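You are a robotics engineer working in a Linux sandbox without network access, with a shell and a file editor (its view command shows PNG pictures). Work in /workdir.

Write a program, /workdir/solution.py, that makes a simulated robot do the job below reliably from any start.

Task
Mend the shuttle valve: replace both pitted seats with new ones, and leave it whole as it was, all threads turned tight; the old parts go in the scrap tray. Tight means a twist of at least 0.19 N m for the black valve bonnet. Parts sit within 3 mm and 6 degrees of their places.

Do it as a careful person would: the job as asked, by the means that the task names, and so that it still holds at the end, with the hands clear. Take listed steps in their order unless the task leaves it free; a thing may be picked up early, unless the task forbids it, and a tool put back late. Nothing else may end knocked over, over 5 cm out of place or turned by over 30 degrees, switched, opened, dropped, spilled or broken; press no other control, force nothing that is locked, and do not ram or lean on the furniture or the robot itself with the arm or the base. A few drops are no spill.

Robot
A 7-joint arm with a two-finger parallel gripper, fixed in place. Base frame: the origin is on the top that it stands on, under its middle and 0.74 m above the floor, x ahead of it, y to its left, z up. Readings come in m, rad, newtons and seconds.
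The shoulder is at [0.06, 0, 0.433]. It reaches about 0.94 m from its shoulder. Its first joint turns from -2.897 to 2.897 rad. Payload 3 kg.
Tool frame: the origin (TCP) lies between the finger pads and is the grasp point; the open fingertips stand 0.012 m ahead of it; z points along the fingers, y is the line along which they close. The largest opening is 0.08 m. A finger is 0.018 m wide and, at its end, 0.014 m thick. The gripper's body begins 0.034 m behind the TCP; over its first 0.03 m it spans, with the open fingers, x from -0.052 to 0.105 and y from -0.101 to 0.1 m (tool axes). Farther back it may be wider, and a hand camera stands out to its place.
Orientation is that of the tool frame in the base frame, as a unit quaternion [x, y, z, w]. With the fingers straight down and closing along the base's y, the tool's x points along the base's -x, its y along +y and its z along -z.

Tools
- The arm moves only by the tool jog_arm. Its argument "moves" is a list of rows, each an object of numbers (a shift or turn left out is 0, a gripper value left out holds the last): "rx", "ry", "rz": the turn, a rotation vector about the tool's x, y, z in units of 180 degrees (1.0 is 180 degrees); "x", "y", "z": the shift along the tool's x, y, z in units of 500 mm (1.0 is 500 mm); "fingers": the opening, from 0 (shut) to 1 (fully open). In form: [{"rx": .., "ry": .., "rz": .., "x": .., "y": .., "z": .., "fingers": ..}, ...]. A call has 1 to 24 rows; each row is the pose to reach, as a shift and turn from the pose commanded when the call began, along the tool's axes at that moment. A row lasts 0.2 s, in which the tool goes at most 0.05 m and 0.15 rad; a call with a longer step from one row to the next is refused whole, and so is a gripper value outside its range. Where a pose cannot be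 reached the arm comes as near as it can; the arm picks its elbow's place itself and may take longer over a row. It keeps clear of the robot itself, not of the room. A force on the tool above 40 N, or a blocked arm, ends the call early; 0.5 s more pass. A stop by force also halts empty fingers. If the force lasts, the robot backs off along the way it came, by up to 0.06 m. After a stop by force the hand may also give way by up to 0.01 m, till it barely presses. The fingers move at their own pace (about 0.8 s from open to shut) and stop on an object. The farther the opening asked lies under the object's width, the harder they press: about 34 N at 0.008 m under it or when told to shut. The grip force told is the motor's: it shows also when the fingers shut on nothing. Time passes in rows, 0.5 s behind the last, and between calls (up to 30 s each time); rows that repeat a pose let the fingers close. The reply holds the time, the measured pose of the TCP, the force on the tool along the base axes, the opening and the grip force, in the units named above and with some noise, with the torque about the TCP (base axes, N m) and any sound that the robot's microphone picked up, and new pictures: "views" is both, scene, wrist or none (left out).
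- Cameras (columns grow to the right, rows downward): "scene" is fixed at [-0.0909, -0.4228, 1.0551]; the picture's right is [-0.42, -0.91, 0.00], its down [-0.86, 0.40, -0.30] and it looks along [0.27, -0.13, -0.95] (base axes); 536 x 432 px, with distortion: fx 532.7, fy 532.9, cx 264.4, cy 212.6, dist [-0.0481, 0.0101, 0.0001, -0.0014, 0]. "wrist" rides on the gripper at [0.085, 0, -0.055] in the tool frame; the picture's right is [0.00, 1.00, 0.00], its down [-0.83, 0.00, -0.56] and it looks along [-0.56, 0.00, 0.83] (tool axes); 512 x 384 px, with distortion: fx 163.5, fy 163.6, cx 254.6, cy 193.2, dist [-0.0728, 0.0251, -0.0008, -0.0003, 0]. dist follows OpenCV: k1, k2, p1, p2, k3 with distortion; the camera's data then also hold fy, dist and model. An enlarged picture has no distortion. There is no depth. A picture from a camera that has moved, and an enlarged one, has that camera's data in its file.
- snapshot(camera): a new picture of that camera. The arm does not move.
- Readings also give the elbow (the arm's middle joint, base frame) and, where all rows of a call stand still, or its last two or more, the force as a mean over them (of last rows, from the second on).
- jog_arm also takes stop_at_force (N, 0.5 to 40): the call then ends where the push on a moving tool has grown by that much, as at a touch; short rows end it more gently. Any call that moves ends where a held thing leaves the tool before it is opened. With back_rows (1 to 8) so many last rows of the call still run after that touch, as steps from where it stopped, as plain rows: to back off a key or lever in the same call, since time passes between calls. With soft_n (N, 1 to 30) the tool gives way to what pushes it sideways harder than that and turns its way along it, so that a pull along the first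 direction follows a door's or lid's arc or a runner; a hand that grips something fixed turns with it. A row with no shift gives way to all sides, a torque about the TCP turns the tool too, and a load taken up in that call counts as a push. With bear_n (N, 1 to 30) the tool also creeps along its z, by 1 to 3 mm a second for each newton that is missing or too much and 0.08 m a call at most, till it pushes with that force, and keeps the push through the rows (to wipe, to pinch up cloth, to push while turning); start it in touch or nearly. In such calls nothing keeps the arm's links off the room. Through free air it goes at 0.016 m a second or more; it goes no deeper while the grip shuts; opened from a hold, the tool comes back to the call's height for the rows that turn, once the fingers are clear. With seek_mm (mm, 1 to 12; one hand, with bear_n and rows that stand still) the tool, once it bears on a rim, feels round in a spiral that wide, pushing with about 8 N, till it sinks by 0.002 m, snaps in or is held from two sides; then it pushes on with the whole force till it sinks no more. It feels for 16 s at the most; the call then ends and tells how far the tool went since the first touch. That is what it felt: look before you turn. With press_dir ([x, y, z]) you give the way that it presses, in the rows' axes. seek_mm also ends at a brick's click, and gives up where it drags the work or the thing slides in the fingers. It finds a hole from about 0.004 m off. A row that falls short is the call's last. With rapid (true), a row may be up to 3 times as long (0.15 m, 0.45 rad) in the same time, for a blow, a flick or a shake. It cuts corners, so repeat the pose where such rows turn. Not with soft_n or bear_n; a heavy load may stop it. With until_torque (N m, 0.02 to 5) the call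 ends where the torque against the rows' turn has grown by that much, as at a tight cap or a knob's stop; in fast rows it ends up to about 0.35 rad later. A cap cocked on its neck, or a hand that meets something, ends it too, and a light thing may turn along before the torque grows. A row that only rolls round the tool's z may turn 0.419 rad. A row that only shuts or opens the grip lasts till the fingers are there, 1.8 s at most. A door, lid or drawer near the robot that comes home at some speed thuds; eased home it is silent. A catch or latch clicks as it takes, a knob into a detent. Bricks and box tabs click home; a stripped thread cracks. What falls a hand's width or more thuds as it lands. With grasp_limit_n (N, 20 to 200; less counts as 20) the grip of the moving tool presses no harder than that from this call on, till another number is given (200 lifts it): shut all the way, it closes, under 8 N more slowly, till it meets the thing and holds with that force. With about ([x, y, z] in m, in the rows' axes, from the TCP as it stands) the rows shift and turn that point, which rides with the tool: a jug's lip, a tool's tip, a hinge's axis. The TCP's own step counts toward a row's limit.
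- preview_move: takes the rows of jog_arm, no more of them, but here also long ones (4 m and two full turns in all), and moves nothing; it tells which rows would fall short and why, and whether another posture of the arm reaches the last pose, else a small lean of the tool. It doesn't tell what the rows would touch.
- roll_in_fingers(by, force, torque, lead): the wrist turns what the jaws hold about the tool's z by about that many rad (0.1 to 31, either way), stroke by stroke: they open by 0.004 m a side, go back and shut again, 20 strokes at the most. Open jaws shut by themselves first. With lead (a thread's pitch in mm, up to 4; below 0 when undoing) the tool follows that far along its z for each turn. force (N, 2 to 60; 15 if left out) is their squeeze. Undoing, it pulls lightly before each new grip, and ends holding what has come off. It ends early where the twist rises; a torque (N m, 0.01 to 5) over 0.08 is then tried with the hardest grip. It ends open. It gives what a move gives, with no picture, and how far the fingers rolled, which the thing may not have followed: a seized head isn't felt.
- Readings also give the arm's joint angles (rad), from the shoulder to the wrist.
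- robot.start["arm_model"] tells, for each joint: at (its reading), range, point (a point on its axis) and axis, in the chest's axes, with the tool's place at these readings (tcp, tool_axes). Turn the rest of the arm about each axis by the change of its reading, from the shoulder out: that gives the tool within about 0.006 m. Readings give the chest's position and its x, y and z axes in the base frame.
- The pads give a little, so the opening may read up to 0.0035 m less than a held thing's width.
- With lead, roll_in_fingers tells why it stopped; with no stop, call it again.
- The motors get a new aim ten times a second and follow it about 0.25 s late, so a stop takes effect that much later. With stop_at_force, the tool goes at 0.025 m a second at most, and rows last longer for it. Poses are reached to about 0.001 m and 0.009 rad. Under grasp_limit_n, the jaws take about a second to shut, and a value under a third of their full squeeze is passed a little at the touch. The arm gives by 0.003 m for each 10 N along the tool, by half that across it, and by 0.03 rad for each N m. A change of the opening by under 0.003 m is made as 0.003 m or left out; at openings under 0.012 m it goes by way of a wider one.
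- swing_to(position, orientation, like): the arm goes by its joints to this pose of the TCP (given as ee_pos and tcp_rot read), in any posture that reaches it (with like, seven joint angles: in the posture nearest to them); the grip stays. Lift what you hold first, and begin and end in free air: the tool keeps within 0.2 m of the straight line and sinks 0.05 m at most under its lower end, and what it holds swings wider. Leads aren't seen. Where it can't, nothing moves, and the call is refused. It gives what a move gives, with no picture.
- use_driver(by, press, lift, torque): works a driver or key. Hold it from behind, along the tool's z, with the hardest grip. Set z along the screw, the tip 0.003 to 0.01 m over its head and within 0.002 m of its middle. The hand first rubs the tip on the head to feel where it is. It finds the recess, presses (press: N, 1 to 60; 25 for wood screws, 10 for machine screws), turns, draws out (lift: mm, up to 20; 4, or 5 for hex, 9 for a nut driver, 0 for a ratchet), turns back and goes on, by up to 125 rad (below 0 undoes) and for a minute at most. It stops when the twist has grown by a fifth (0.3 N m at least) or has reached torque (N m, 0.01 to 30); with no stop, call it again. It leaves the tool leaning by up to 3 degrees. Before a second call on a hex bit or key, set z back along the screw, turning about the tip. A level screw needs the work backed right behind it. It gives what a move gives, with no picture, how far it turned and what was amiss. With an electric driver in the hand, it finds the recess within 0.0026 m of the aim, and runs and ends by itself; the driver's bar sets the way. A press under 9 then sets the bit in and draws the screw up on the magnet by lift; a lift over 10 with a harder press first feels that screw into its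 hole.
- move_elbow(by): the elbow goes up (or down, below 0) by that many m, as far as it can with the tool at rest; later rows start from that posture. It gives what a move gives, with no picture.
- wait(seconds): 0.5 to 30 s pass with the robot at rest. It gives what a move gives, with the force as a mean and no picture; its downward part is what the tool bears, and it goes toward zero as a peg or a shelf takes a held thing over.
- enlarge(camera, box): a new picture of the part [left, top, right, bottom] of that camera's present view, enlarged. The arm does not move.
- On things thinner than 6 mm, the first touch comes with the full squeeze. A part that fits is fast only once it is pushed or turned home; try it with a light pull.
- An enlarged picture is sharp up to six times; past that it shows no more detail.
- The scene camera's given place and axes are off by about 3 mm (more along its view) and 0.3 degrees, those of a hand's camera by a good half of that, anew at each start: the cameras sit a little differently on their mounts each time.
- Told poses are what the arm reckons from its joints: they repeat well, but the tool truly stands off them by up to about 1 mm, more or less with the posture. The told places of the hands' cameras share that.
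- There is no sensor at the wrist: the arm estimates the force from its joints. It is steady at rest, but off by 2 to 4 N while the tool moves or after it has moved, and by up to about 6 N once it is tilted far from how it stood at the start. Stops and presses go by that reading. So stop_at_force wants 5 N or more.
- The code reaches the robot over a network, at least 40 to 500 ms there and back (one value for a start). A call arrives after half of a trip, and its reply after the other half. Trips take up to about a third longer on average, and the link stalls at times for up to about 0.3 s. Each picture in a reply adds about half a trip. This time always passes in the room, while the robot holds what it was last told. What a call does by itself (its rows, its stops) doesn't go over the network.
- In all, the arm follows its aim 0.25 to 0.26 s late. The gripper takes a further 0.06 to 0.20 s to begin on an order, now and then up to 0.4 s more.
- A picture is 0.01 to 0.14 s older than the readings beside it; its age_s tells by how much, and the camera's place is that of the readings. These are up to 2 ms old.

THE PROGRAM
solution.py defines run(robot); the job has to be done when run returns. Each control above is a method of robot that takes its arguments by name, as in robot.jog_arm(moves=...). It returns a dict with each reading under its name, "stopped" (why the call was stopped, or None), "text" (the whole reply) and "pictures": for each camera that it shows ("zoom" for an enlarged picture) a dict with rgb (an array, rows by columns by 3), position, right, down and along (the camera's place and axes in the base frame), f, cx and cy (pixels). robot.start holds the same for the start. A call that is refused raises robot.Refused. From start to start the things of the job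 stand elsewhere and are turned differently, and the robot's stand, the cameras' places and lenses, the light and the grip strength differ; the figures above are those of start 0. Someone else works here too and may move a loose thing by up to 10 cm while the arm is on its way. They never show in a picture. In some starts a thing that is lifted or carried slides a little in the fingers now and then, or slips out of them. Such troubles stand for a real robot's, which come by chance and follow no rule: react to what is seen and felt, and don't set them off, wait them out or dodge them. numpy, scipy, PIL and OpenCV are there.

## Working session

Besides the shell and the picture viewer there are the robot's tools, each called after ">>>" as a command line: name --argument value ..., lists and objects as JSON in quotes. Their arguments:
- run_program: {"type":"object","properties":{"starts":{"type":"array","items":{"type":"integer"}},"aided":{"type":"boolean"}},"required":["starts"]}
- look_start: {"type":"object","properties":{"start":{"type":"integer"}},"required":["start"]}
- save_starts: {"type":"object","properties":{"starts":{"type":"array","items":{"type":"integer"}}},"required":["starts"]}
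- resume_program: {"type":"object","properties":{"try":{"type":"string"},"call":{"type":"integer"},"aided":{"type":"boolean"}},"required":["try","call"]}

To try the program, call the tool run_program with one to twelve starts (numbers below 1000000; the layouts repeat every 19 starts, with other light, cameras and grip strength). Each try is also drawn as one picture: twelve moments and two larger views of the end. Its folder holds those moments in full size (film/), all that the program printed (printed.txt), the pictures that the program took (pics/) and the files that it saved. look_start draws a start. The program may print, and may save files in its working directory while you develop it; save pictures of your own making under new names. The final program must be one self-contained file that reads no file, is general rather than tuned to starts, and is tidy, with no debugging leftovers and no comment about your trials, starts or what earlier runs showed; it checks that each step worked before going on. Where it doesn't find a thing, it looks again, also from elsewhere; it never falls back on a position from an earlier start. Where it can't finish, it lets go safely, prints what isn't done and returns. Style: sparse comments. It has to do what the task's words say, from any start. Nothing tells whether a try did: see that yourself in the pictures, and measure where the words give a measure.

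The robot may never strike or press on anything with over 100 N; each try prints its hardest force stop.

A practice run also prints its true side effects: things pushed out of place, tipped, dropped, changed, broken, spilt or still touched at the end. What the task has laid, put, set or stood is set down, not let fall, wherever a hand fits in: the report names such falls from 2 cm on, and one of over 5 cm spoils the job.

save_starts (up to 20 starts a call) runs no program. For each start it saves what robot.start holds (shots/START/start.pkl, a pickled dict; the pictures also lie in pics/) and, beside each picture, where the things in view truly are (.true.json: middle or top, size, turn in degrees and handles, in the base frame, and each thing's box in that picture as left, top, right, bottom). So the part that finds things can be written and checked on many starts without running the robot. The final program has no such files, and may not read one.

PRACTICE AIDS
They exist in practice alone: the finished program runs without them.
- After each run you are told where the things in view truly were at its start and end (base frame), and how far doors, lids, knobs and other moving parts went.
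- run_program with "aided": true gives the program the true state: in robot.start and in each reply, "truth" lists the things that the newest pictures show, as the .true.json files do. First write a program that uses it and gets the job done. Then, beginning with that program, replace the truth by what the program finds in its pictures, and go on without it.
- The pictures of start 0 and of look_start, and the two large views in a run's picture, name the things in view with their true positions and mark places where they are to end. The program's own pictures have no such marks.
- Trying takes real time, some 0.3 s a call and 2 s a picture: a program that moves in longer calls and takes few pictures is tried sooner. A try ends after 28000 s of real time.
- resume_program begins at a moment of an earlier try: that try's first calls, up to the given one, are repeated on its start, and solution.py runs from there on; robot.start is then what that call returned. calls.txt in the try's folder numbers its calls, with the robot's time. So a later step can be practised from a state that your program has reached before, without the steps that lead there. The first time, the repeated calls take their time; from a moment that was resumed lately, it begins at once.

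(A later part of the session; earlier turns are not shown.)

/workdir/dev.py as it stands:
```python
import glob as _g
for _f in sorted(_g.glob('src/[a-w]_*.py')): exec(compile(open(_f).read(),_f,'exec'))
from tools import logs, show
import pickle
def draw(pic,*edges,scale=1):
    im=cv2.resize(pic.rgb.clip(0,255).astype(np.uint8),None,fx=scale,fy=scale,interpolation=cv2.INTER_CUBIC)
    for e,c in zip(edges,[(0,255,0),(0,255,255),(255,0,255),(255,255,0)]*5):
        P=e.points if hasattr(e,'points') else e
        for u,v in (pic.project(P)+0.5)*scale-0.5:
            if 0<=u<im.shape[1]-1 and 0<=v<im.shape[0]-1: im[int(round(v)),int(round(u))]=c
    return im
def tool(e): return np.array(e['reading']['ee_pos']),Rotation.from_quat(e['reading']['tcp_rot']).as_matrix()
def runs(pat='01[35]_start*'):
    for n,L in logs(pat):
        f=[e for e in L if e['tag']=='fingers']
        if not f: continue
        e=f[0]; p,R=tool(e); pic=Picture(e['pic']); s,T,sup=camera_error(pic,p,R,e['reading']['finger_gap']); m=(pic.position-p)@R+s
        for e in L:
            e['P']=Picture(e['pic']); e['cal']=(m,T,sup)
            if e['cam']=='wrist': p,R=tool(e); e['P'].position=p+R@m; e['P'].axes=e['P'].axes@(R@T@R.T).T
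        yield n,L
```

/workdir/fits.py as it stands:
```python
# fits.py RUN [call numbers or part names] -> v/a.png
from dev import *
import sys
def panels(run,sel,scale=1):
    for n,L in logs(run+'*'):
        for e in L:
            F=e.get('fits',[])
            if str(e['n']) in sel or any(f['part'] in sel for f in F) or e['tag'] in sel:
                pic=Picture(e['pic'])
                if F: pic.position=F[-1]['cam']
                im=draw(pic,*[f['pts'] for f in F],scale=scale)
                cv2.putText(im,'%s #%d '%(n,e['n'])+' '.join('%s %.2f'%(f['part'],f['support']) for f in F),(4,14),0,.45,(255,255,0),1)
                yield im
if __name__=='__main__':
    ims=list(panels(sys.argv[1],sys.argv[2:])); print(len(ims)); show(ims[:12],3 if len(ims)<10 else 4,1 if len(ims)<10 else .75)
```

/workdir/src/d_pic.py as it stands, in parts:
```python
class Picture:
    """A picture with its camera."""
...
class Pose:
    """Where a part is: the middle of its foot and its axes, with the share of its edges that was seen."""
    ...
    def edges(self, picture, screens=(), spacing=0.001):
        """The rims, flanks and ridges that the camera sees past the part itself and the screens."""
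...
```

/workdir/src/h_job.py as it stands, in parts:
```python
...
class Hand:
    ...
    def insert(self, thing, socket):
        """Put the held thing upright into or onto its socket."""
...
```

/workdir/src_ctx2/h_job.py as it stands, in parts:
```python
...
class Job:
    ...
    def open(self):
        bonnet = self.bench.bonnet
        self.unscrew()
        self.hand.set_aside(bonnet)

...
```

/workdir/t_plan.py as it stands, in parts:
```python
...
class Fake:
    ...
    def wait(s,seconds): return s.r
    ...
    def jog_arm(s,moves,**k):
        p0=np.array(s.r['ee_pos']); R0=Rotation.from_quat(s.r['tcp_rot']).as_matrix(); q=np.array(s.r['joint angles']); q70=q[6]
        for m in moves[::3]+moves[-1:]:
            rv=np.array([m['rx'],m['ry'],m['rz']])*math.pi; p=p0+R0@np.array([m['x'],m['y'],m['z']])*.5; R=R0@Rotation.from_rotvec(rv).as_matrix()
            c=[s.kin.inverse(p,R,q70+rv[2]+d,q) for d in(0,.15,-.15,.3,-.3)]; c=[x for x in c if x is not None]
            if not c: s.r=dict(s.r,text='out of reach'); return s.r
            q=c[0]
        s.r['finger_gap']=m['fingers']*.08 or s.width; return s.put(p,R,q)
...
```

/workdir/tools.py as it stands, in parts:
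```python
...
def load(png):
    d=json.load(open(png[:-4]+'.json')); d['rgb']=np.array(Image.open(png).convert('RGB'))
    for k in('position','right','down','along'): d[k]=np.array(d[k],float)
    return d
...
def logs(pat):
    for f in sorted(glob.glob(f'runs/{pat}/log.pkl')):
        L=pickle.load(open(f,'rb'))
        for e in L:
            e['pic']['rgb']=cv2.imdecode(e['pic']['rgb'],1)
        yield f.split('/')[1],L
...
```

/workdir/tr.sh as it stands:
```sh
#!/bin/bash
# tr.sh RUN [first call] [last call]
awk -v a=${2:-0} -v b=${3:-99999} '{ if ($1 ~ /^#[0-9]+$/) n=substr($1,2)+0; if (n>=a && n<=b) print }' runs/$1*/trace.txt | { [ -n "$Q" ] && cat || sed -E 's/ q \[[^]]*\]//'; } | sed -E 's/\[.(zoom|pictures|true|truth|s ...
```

View /workdir/runs/021_start9/film.png

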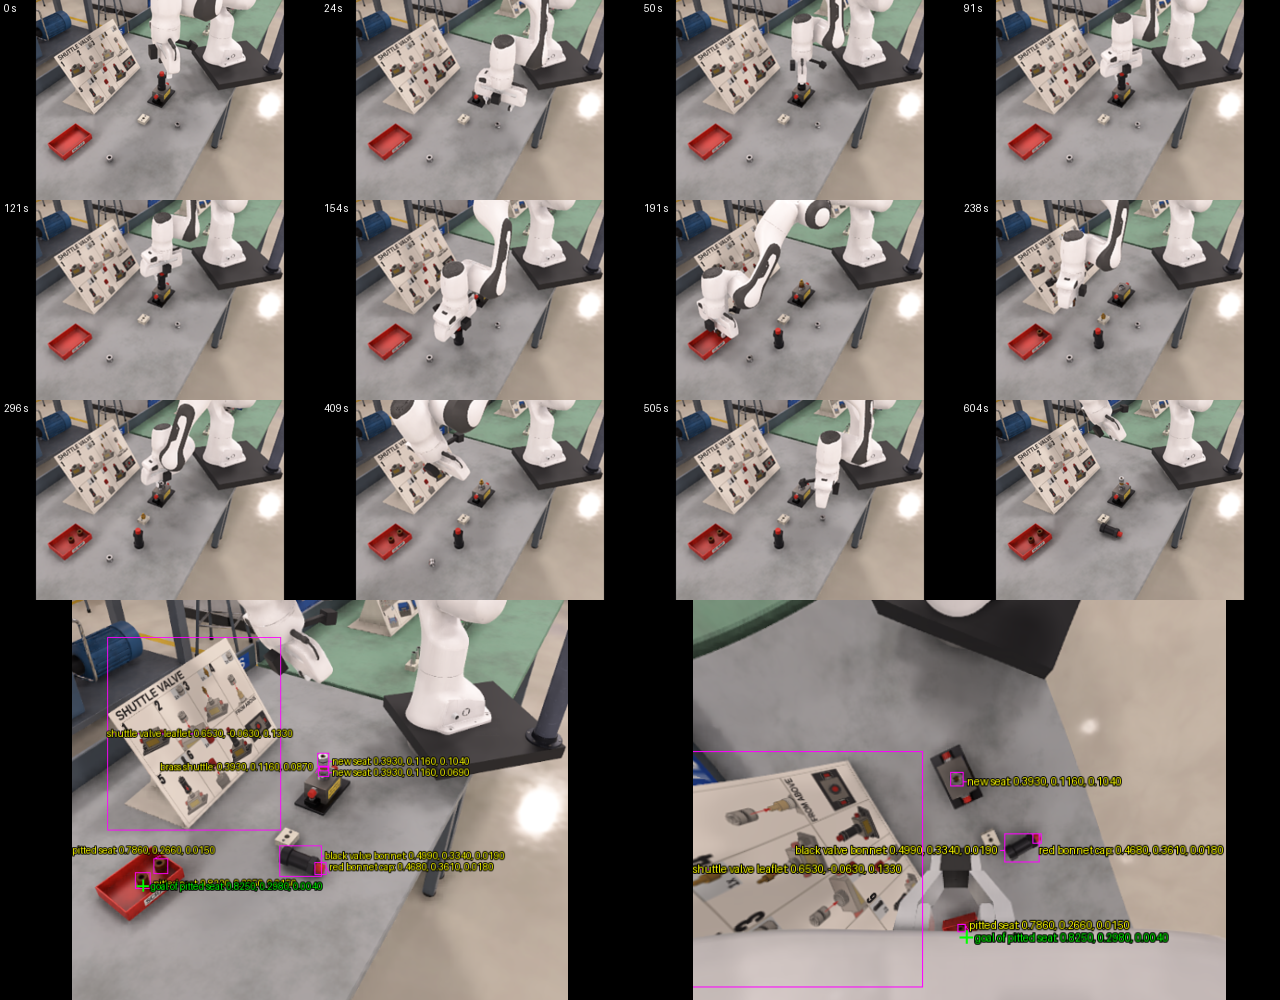

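```bash
cd /workdir && sed -i "s/if F: pic.position=F\[-1\]\['cam'\]/if F: pic.position=F[-1]['cam']; pic.axes=F[-1].get('cam_axes',pic.axes)/" fits.py && python fits.py 021_start9 376 377 379 383 396 399
```

```text
6
```

View /workdir/v/a.png

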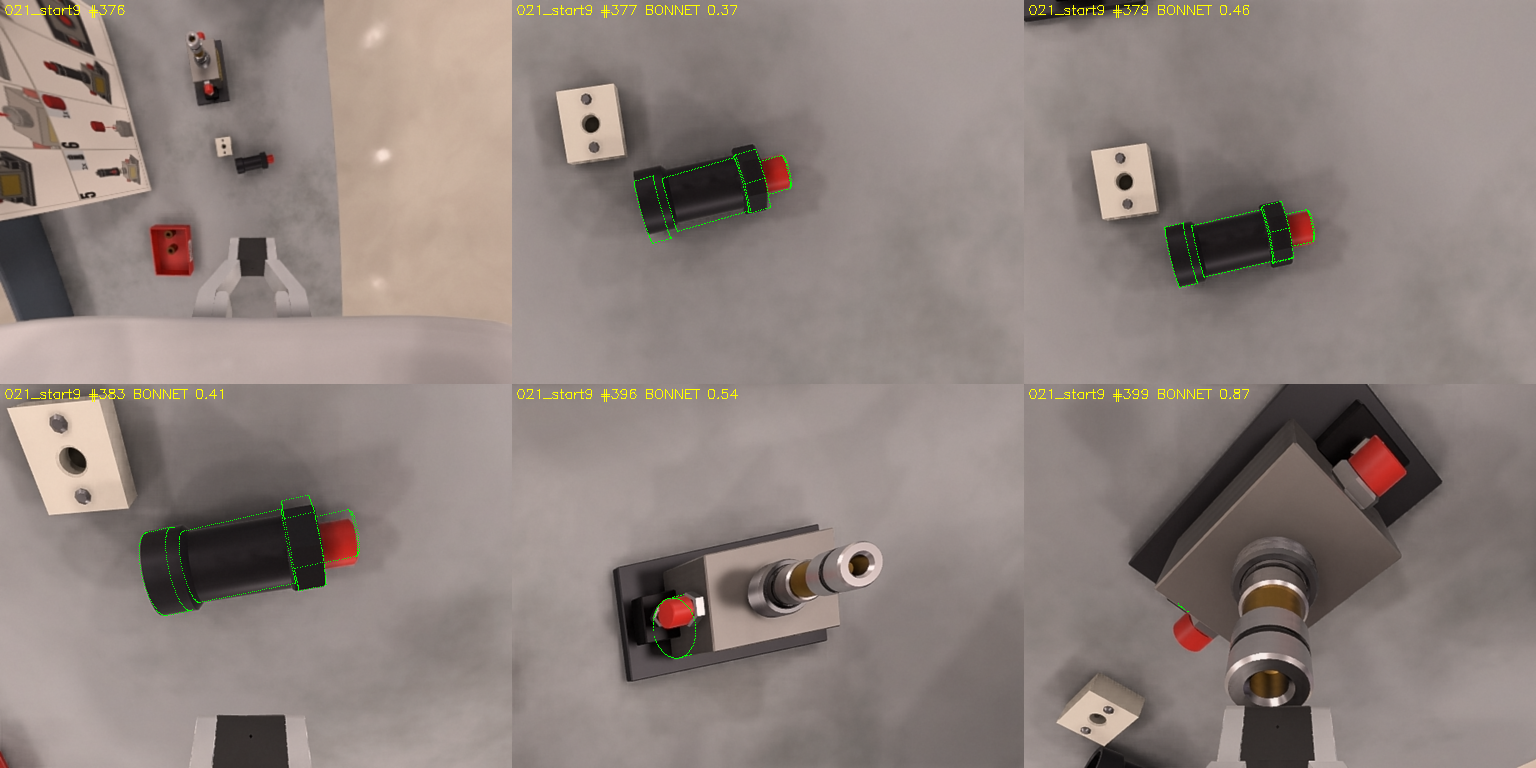

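```bash
cd /workdir && Q=1 W=170 ./tr.sh 021_start9 184 192 | cut -c1-170; ./tr.sh 021_start9 261 290 | grep -v "wait\|jog"; for s in 1 2 3 4 5 6 7 8 9; do awk -v s=$s '/^==/{if($2!="lower"&&$2!="withdraw")t=$2" "$3" "$4" "$5} /force on the tool changed/{printf "%s %s %s z=%s | ", s,t,$1,$7}' runs/021_start$s/trace.txt; done; echo; grep -c REFUSED runs/021*/trace.txt | tr '\n' ' '
```

```text
 #184 wait [0.3932,0.1161,0.0871] F [0.4,0.1,1.5] g 0.0228 q [1.01,0.53,-0.4,2.61,1.4,0.2,-2.65]  
 #185 jog_a [0.3931,0.1161,0.0897] F [1.0,-1.6,0.0] g 0.0228 q [1.02,0.52,-0.41,2.62,1.38,0.2,-2.63]  
 #186 jog_a [0.3932,0.1164,0.0867] F [0.7,-0.8,1.9] g 0.0228 q [1.01,0.53,-0.39,2.61,1.4,0.2,-2.65] stopped in row 4: the force on the tool changed by as much a 
 #187 wait [0.3932,0.1163,0.0867] F [0.6,-0.8,1.8] g 0.0228 q [1.01,0.53,-0.39,2.61,1.4,0.2,-2.65]  
 #188 jog_a [0.3925,0.1158,0.1518] F [0.7,-0.1,-0.7] g 0.0228 q [1.26,0.28,-0.72,2.78,0.88,0.23,-2.22]  
!! insert there is no clear way for the arm
== withdraw
 #189 jog_a [0.3932,0.116,0.2172] F [1.7,-1.0,-1.1] g 0.0228 q [1.42,-0.21,-1.21,2.85,-0.49,0.41,-1.24]  
== set_aside new lower seat
 #190 swing [0.4076,0.1925,0.206] F [1.1,-0.5,-1.6] g 0.0228 q [1.11,0.05,-0.61,2.77,-0.24,0.27,-0.93]  
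 #191 swing [0.34,0.29,0.1325] F [2.5,-0.9,-1.4] g 0.0228 q [0.81,0.32,-0.0,2.68,0.02,0.14,-0.61]  
 #192 wait [0.3401,0.2899,0.1326] F [2.5,-0.9,-1.5] g 0.0228 q [0.81,0.32,-0.0,2.68,0.02,0.14,-0.61]  
== is_bare 
 -> True
 match SEAT sup 0.73 foot [340.3,289.9,109.9] d [0.2,-0.1,0.0] tilt 0.2 yaw -100.0 g/b 1.03 
== lower  
!! pick a part slipped out of the fingers
== withdraw
== review 
== search new upper seat
 #263 swing [0.5716,0.3497,0.34] F [0.2,-0.9,-1.1] g 0.0  
 match SEAT sup 0.38 foot [809.7,351.6,11.0] d [-18.4,2.0,1.0] tilt 65.5 yaw -46.4 g/b 1.08 ANY
 match SEAT sup 0.00 foot [565.8,391.6,0.0] d [8.8,-8.7,-3.6] tilt 0.0 yaw 0.0 g/b 1.21 ANY
 match SEAT sup 0.37 foot [753.5,309.3,10.0] d [19.0,9.2,-0.3] tilt 67.3 yaw -50.5 g/b 1.09 ANY
 match SEAT sup 0.40 foot [806.8,258.9,10.0] d [6.2,-0.5,-0.1] tilt 66.5 yaw 163.3 g/b 1.50 ANY
 match SEAT sup 0.41 foot [845.0,293.0,10.9] d [5.6,3.1,0.1] tilt 70.1 yaw 177.8 g/b 1.44 ANY
 match SEAT sup 0.03 foot [299.4,571.8,4.5] d [12.5,-5.0,0.0] tilt 24.0 yaw -88.8 g/b 1.06 ANY
 match SEAT sup 0.33 foot [794.7,217.1,11.2] d [-9.7,6.8,-2.9] tilt 87.7 yaw 65.3 g/b 1.13 ANY
 match SEAT sup 0.50 foot [519.6,252.4,12.8] d [0.8,11.9,-2.3] tilt 92.7 yaw 135.1 g/b 1.10 ANY
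 #274 swing [0.5663,0.3171,0.2126] F [-0.6,0.5,-1.3] g 0.0  
 #275 swing [0.512,0.2603,0.13] F [0.3,-1.1,-0.6] g 0.0  
 match SEAT sup 0.59 foot [509.7,243.7,13.2] d [-9.9,-8.7,-2.1] tilt 93.9 yaw 134.9 g/b 1.10 ANY
== pick new upper seat 
 #279 swing [0.5017,0.2513,0.1269] F [-0.1,-1.3,-3.3] g 0.0504  
 match SEAT sup 0.36 foot [493.9,259.7,13.1] d [-0.3,0.4,1.4] tilt 85.9 yaw -45.3 g/b 1.10 
== search new upper seat
 #283 swing [0.5022,0.2513,0.3402] F [0.6,-1.3,-1.8] g 0.0504  
 match SEAT sup 0.63 foot [674.3,431.8,11.9] d [-6.6,-1.2,-2.7] tilt 90.4 yaw 87.3 g/b 1.02 ANY
 #287 swing [0.6751,0.4433,0.1303] F [0.7,-1.2,-0.7] g 0.0504  
 match SEAT sup 0.58 foot [674.4,432.7,13.0] d [0.0,0.9,-1.6] tilt 90.0 yaw 87.4 g/b 1.02 ANY
== pick new upper seat 
1 insert new lower seat #172 z=0.0861] | 1 insert bonnet   #250 z=0.1281] | 2 discard old lower seat #147 z=0.0278] | 2 insert new lower seat #174 z=0.0865] | 2 insert new lower seat #177 z=0.0871] | 2 insert bonnet   #259 z=0.128] | 3 insert bonnet   #264 z=0.1277] | 6 insert new lower seat #170 z=0.0866] | 6 insert new lower seat #173 z=0.0866] | 6 insert new lower seat #182 z=0.0868] | 6 insert new lower seat #186 z=0.0806] | 7 insert new lower seat #217 z=0.0868] | 7 insert new lower seat #220 z=0.0868] | 7 insert new lower seat #229 z=0.0869] | 7 insert new lower seat #232 z=0.0869] | 7 insert new upper seat #287 z=0.1213] | 7 insert new upper seat #290 z=0.1214] | 7 insert bonnet   #329 z=0.1277] | 8 insert bonnet   #250 z=0.1278] | 9 insert new lower seat #171 z=0.0868] | 9 insert new lower seat #174 z=0.0861] | 9 insert new lower seat #183 z=0.0871] | 9 insert new lower seat #186 z=0.0867] | 
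runs/021_start1/trace.txt:0 runs/021_start2/trace.txt:0 runs/021_start3/trace.txt:0 runs/021_start4/trace.txt:0 runs/021_start5/trace.txt:0 runs/021_start6/trace.txt:0 runs/021_start7/trace.txt:0 runs/021_start8/trace.txt:0 runs/021_start9/trace.txt:0 
```

```bash
cd /workdir && python fits.py 021_start9 $(python - <<'E'
import pickle
L=pickle.load(open('/workdir/runs/021_start9/log.pkl','rb'))
print(*[e['n'] for e in L if 262<e['n']<292][:12])
E
)
```

```text
12
```

View /workdir/v/a.png

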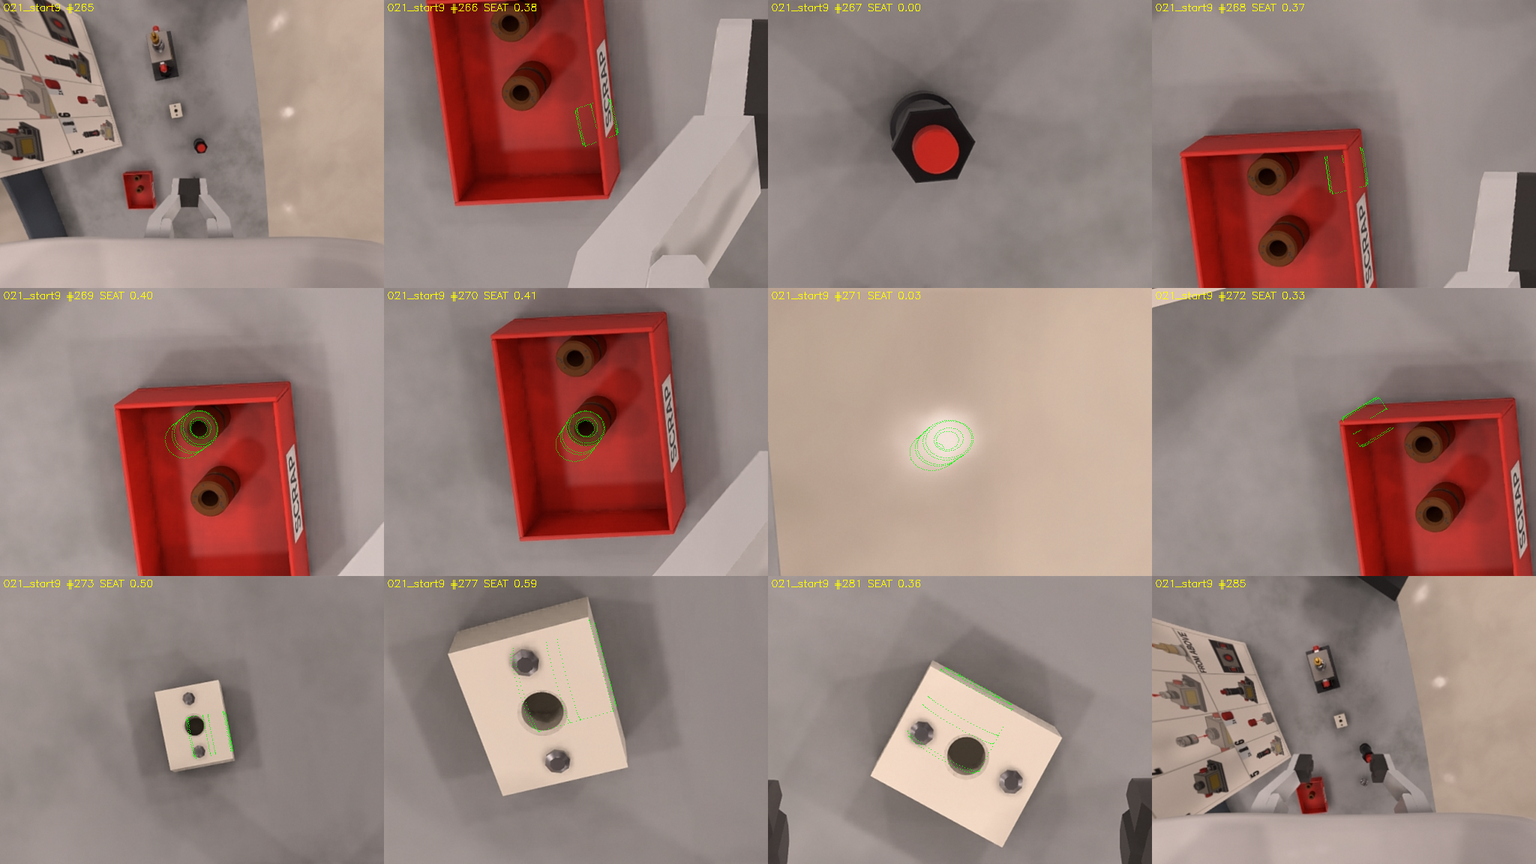

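```bash
cd /workdir && cp solution.py /tmp/sol_021.py && sed -n '219,224p' runs/021_start7/calls.txt | cut -c1-150; cat > solution.py <<'E'
import numpy as np
def run(robot):
    def show(r,w): print(w,r['time_s'],r['ee_pos'],r['force'],r['finger_gap'],r['stopped'],[l for l in r['text'].split('\n') if not l.startswith(('time_s','ee_pos','tcp_rot','force:','moment:','finger_gap','grasp_force','joint angles','elbow','chest','joints allow','mean','stopped'))])
    show(robot.start,'start')
    show(robot.jog_arm(moves=[{}]*2,bear_n=8,seek_mm=2),'seek')
    show(robot.wait(seconds=0.5),'wait')
    show(robot.jog_arm(moves=[{}]*2),'still')
E
```

```text
219 347.6 s jog_arm
220 348.9 s jog_arm
221 349.9 s wait
222 351.7 s jog_arm
223 354.5 s swing_to
224 355.7 s wait
```

>>> resume_program --try "021_start7" --call 221

```text
start 7: the program ran to its end; ended at 355 s after 3 calls; force stops 0; side effects: sv seat1 is still touched; picture: runs/022_start7/film.png
truly, at the start (base frame, m): new seat middle [0.526, 0.077, 0.011], turned 111.0 degrees; new seat middle [0.349, 0.264, 0.011], turned -167.0 degrees; black valve bonnet middle [0.392, 0.117, 0.099], turned -135.0 degrees; red bonnet cap middle [0.392, 0.117, 0.139], turned -135.0 degrees; scrap tray top [0.806, 0.405, 0.004], turned 80.0 degrees
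truly, at the end (base frame, m): new seat middle [0.526, 0.077, 0.011], turned 111.0 degrees; brass shuttle middle [0.512, 0.251, 0.025], turned -85.0 degrees; new seat middle [0.393, 0.116, 0.069], turned 173.0 degrees; black valve bonnet middle [0.601, 0.169, 0.044], turned -10.0 degrees; red bonnet cap middle [0.601, 0.169, 0.085], turned -10.0 degrees; pitted seat middle [0.805, 0.424, 0.015], turned -96.0 degrees; pitted seat middle [0.78, 0.381, 0.015], turned -76.0 degrees; scrap tray top [0.806, 0.405, 0.004], turned 80.0 degrees; shuttle valve leaflet middle [0.815, 0.098, 0.133], turned -130.0 degrees
start 349.9 [0.3923, 0.1164, 0.0867] [0.5, 1.2, 0.2] 0.0232 None []
seek 352.7 [0.392, 0.1168, 0.0793] [0.4, -0.3, 2.2] 0.0232 stopped in row 2: it sank and bears again, or is held from two sides; the commanded pose is now the measured one ['the tool went since the first touch: [-0.0004, 0.0001, -0.0072]']
wait 353.8 [0.3921, 0.1169, 0.0792] [0.2, -0.3, 3.1] 0.0232 None []
still 354.7 [0.3921, 0.1169, 0.0792] [0.4, -0.3, 2.8] 0.0232 None []
```

```bash
cd /workdir && export OMP_NUM_THREADS=1 OPENBLAS_NUM_THREADS=1 && cat > t_vis.py <<'E'
from dev import *
import sys
P={k:v for k,v in globals().items() if isinstance(v,Part)}
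R=collections.defaultdict(list)
for n,L in logs(sys.argv[1]):
    for e in L:
        for f in e.get('fits',[]):
            pic=Picture(e['pic']); pic.position=f['cam']; pic.axes=f['cam_axes']
            pose=Pose(P[f['part']],f['foot'],f['axes']); big=Picture(e['pic']); big.position=f['cam']; big.axes=f['cam_axes']; big.inside=lambda p,b:np.ones(len(p),bool)
            R[f['part'],f['n']>30].append((len(f['pts'])/max(len(pose.edges(big).points),1),f['support'],n[-7:],e['n']))
for k,v in sorted(R.items()):
    if k[1]: continue
    print(k,len(v),'vis',[(round(a,2),n,c) for a,b,n,c in sorted(v)[:3]],'sup',[(round(b,2),n,c) for a,b,n,c in sorted(v,key=lambda x:x[1])[:3]])
E
python t_vis.py '02[01]_*'
```

```text
('BODY', False) 10 vis [(0.95, '_start1', 11), (0.95, '_start3', 11), (0.96, '_start0', 11)] sup [(0.67, '_start3', 11), (0.68, '_start1', 11), (0.7, '_start0', 11)]
('BONNET', False) 107 vis [(0.23, '_start9', 404), (0.25, '_start9', 410), (0.97, '_start5', 78)] sup [(0.48, '_start9', 410), (0.49, '_start9', 404), (0.56, '_start3', 259)]
('HOLDER', False) 20 vis [(0.97, '_start0', 131), (0.97, '_start7', 122), (0.97, '_start6', 120)] sup [(0.63, '_start4', 122), (0.64, '_start2', 121), (0.64, '_start7', 122)]
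('NECK', False) 26 vis [(0.61, '_start8', 246), (0.62, '_start0', 268), (0.62, '_start6', 256)] sup [(0.58, '_start6', 256), (0.59, '_start5', 244), (0.59, '_start7', 325)]
('SEAT', False) 220 vis [(0.68, '_start4', 104), (0.69, '_start9', 103), (0.7, '_start4', 151)] sup [(0.35, '_start7', 284), (0.36, '_start9', 281), (0.41, '_start7', 296)]
('SHUTTLE', False) 91 vis [(0.62, '_start2', 120), (0.63, '_start2', 206), (0.63, '_start8', 128)] sup [(0.53, '_start5', 179), (0.53, '_start7', 250), (0.54, '_start8', 186)]
('TRAY', False) 30 vis [(0.95, '_start7', 146), (0.98, '_start9', 144), (0.99, '_start6', 143)] sup [(0.31, '_start2', 98), (0.34, '_start1', 147), (0.35, '_start6', 143)]
```

```bash
cd /workdir && cat > /tmp/f.py <<'E'
import sys; sys.path.insert(0,'.')
from fits import *
ims=[]
for a in sys.argv[1:]:
    r,c=a.split(':'); ims+=list(panels(r,c.split(',')))
show(ims,3 if len(ims)<10 else 4,1 if len(ims)<10 else .75)
E
cp /tmp/f.py f2.py; python f2.py 021_start2:98 021_start1:147 021_start6:143 021_start7:283,284,296; ./tr.sh 021_start7 279 303 | grep -v wait
```

```text
 #279 jog_a [0.5264,0.0769,0.0291] F [0.9,-0.6,0.7] g 0.0227  
 #280 jog_a [0.5258,0.0774,0.1249] F [1.0,0.1,-1.2] g 0.0227  
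== insert new upper seat 
 #281 swing [0.3913,0.117,0.1727] F [1.1,0.6,1.0] g 0.0227  
 #283 jog_a [0.3923,0.1172,0.1509] F [0.7,1.0,2.0] g 0.0227  
 match SEAT sup 0.35 foot [389.7,115.7,125.7] d [-2.8,-1.7,-10.4] tilt 1.7 yaw 9.8 g/b 0.99 
 match SHUTTLE sup 0.59 foot [392.5,116.9,66.7] d [0.7,0.3,-0.1] tilt 0.0 yaw 49.9 g/b 2.17 
== lower   
 #286 jog_a [0.3928,0.1169,0.1288] F [-0.9,-0.3,1.4] g 0.0227  
 #287 jog_a [0.393,0.1173,0.1213] F [-0.6,-0.1,0.5] g 0.0227 stopped in row 6: the force on the tool changed by as much a 
 #289 jog_a [0.392,0.1167,0.1242] F [0.0,-0.4,-0.9] g 0.0227  
 #290 jog_a [0.3931,0.1172,0.1214] F [-0.1,0.1,2.0] g 0.0227 stopped in row 4: the force on the tool changed by as much a 
 #292 jog_a [0.392,0.1167,0.1862] F [1.1,0.9,-0.5] g 0.0227  
 #293 swing [0.3923,0.1168,0.1724] F [0.4,0.5,1.7] g 0.0227  
 #295 jog_a [0.3913,0.1165,0.1506] F [0.3,-0.8,1.8] g 0.0227  
 match SEAT sup 0.41 foot [389.9,114.6,125.1] d [-1.7,-2.1,-10.7] tilt 2.1 yaw 29.7 g/b 0.99 
 #297 jog_a [0.3912,0.1167,0.2157] F [0.5,0.3,-0.6] g 0.0227  
 #298 swing [0.3952,0.1173,0.1831] F [-0.6,0.7,0.7] g 0.0227  
 #300 jog_a [0.3954,0.1176,0.162] F [0.4,-1.2,1.5] g 0.0227  
 match SEAT sup 0.73 foot [394.5,117.5,133.3] d [2.6,0.6,-3.3] tilt 1.7 yaw -10.3 g/b 0.99 
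 match SHUTTLE sup 0.54 foot [392.0,116.5,66.9] d [0.2,-0.1,0.0] tilt 0.0 yaw 49.9 g/b 2.13 
== lower   
 #303 jog_a [0.3922,0.1172,0.1426] F [1.1,0.0,2.5] g 0.0227  
```

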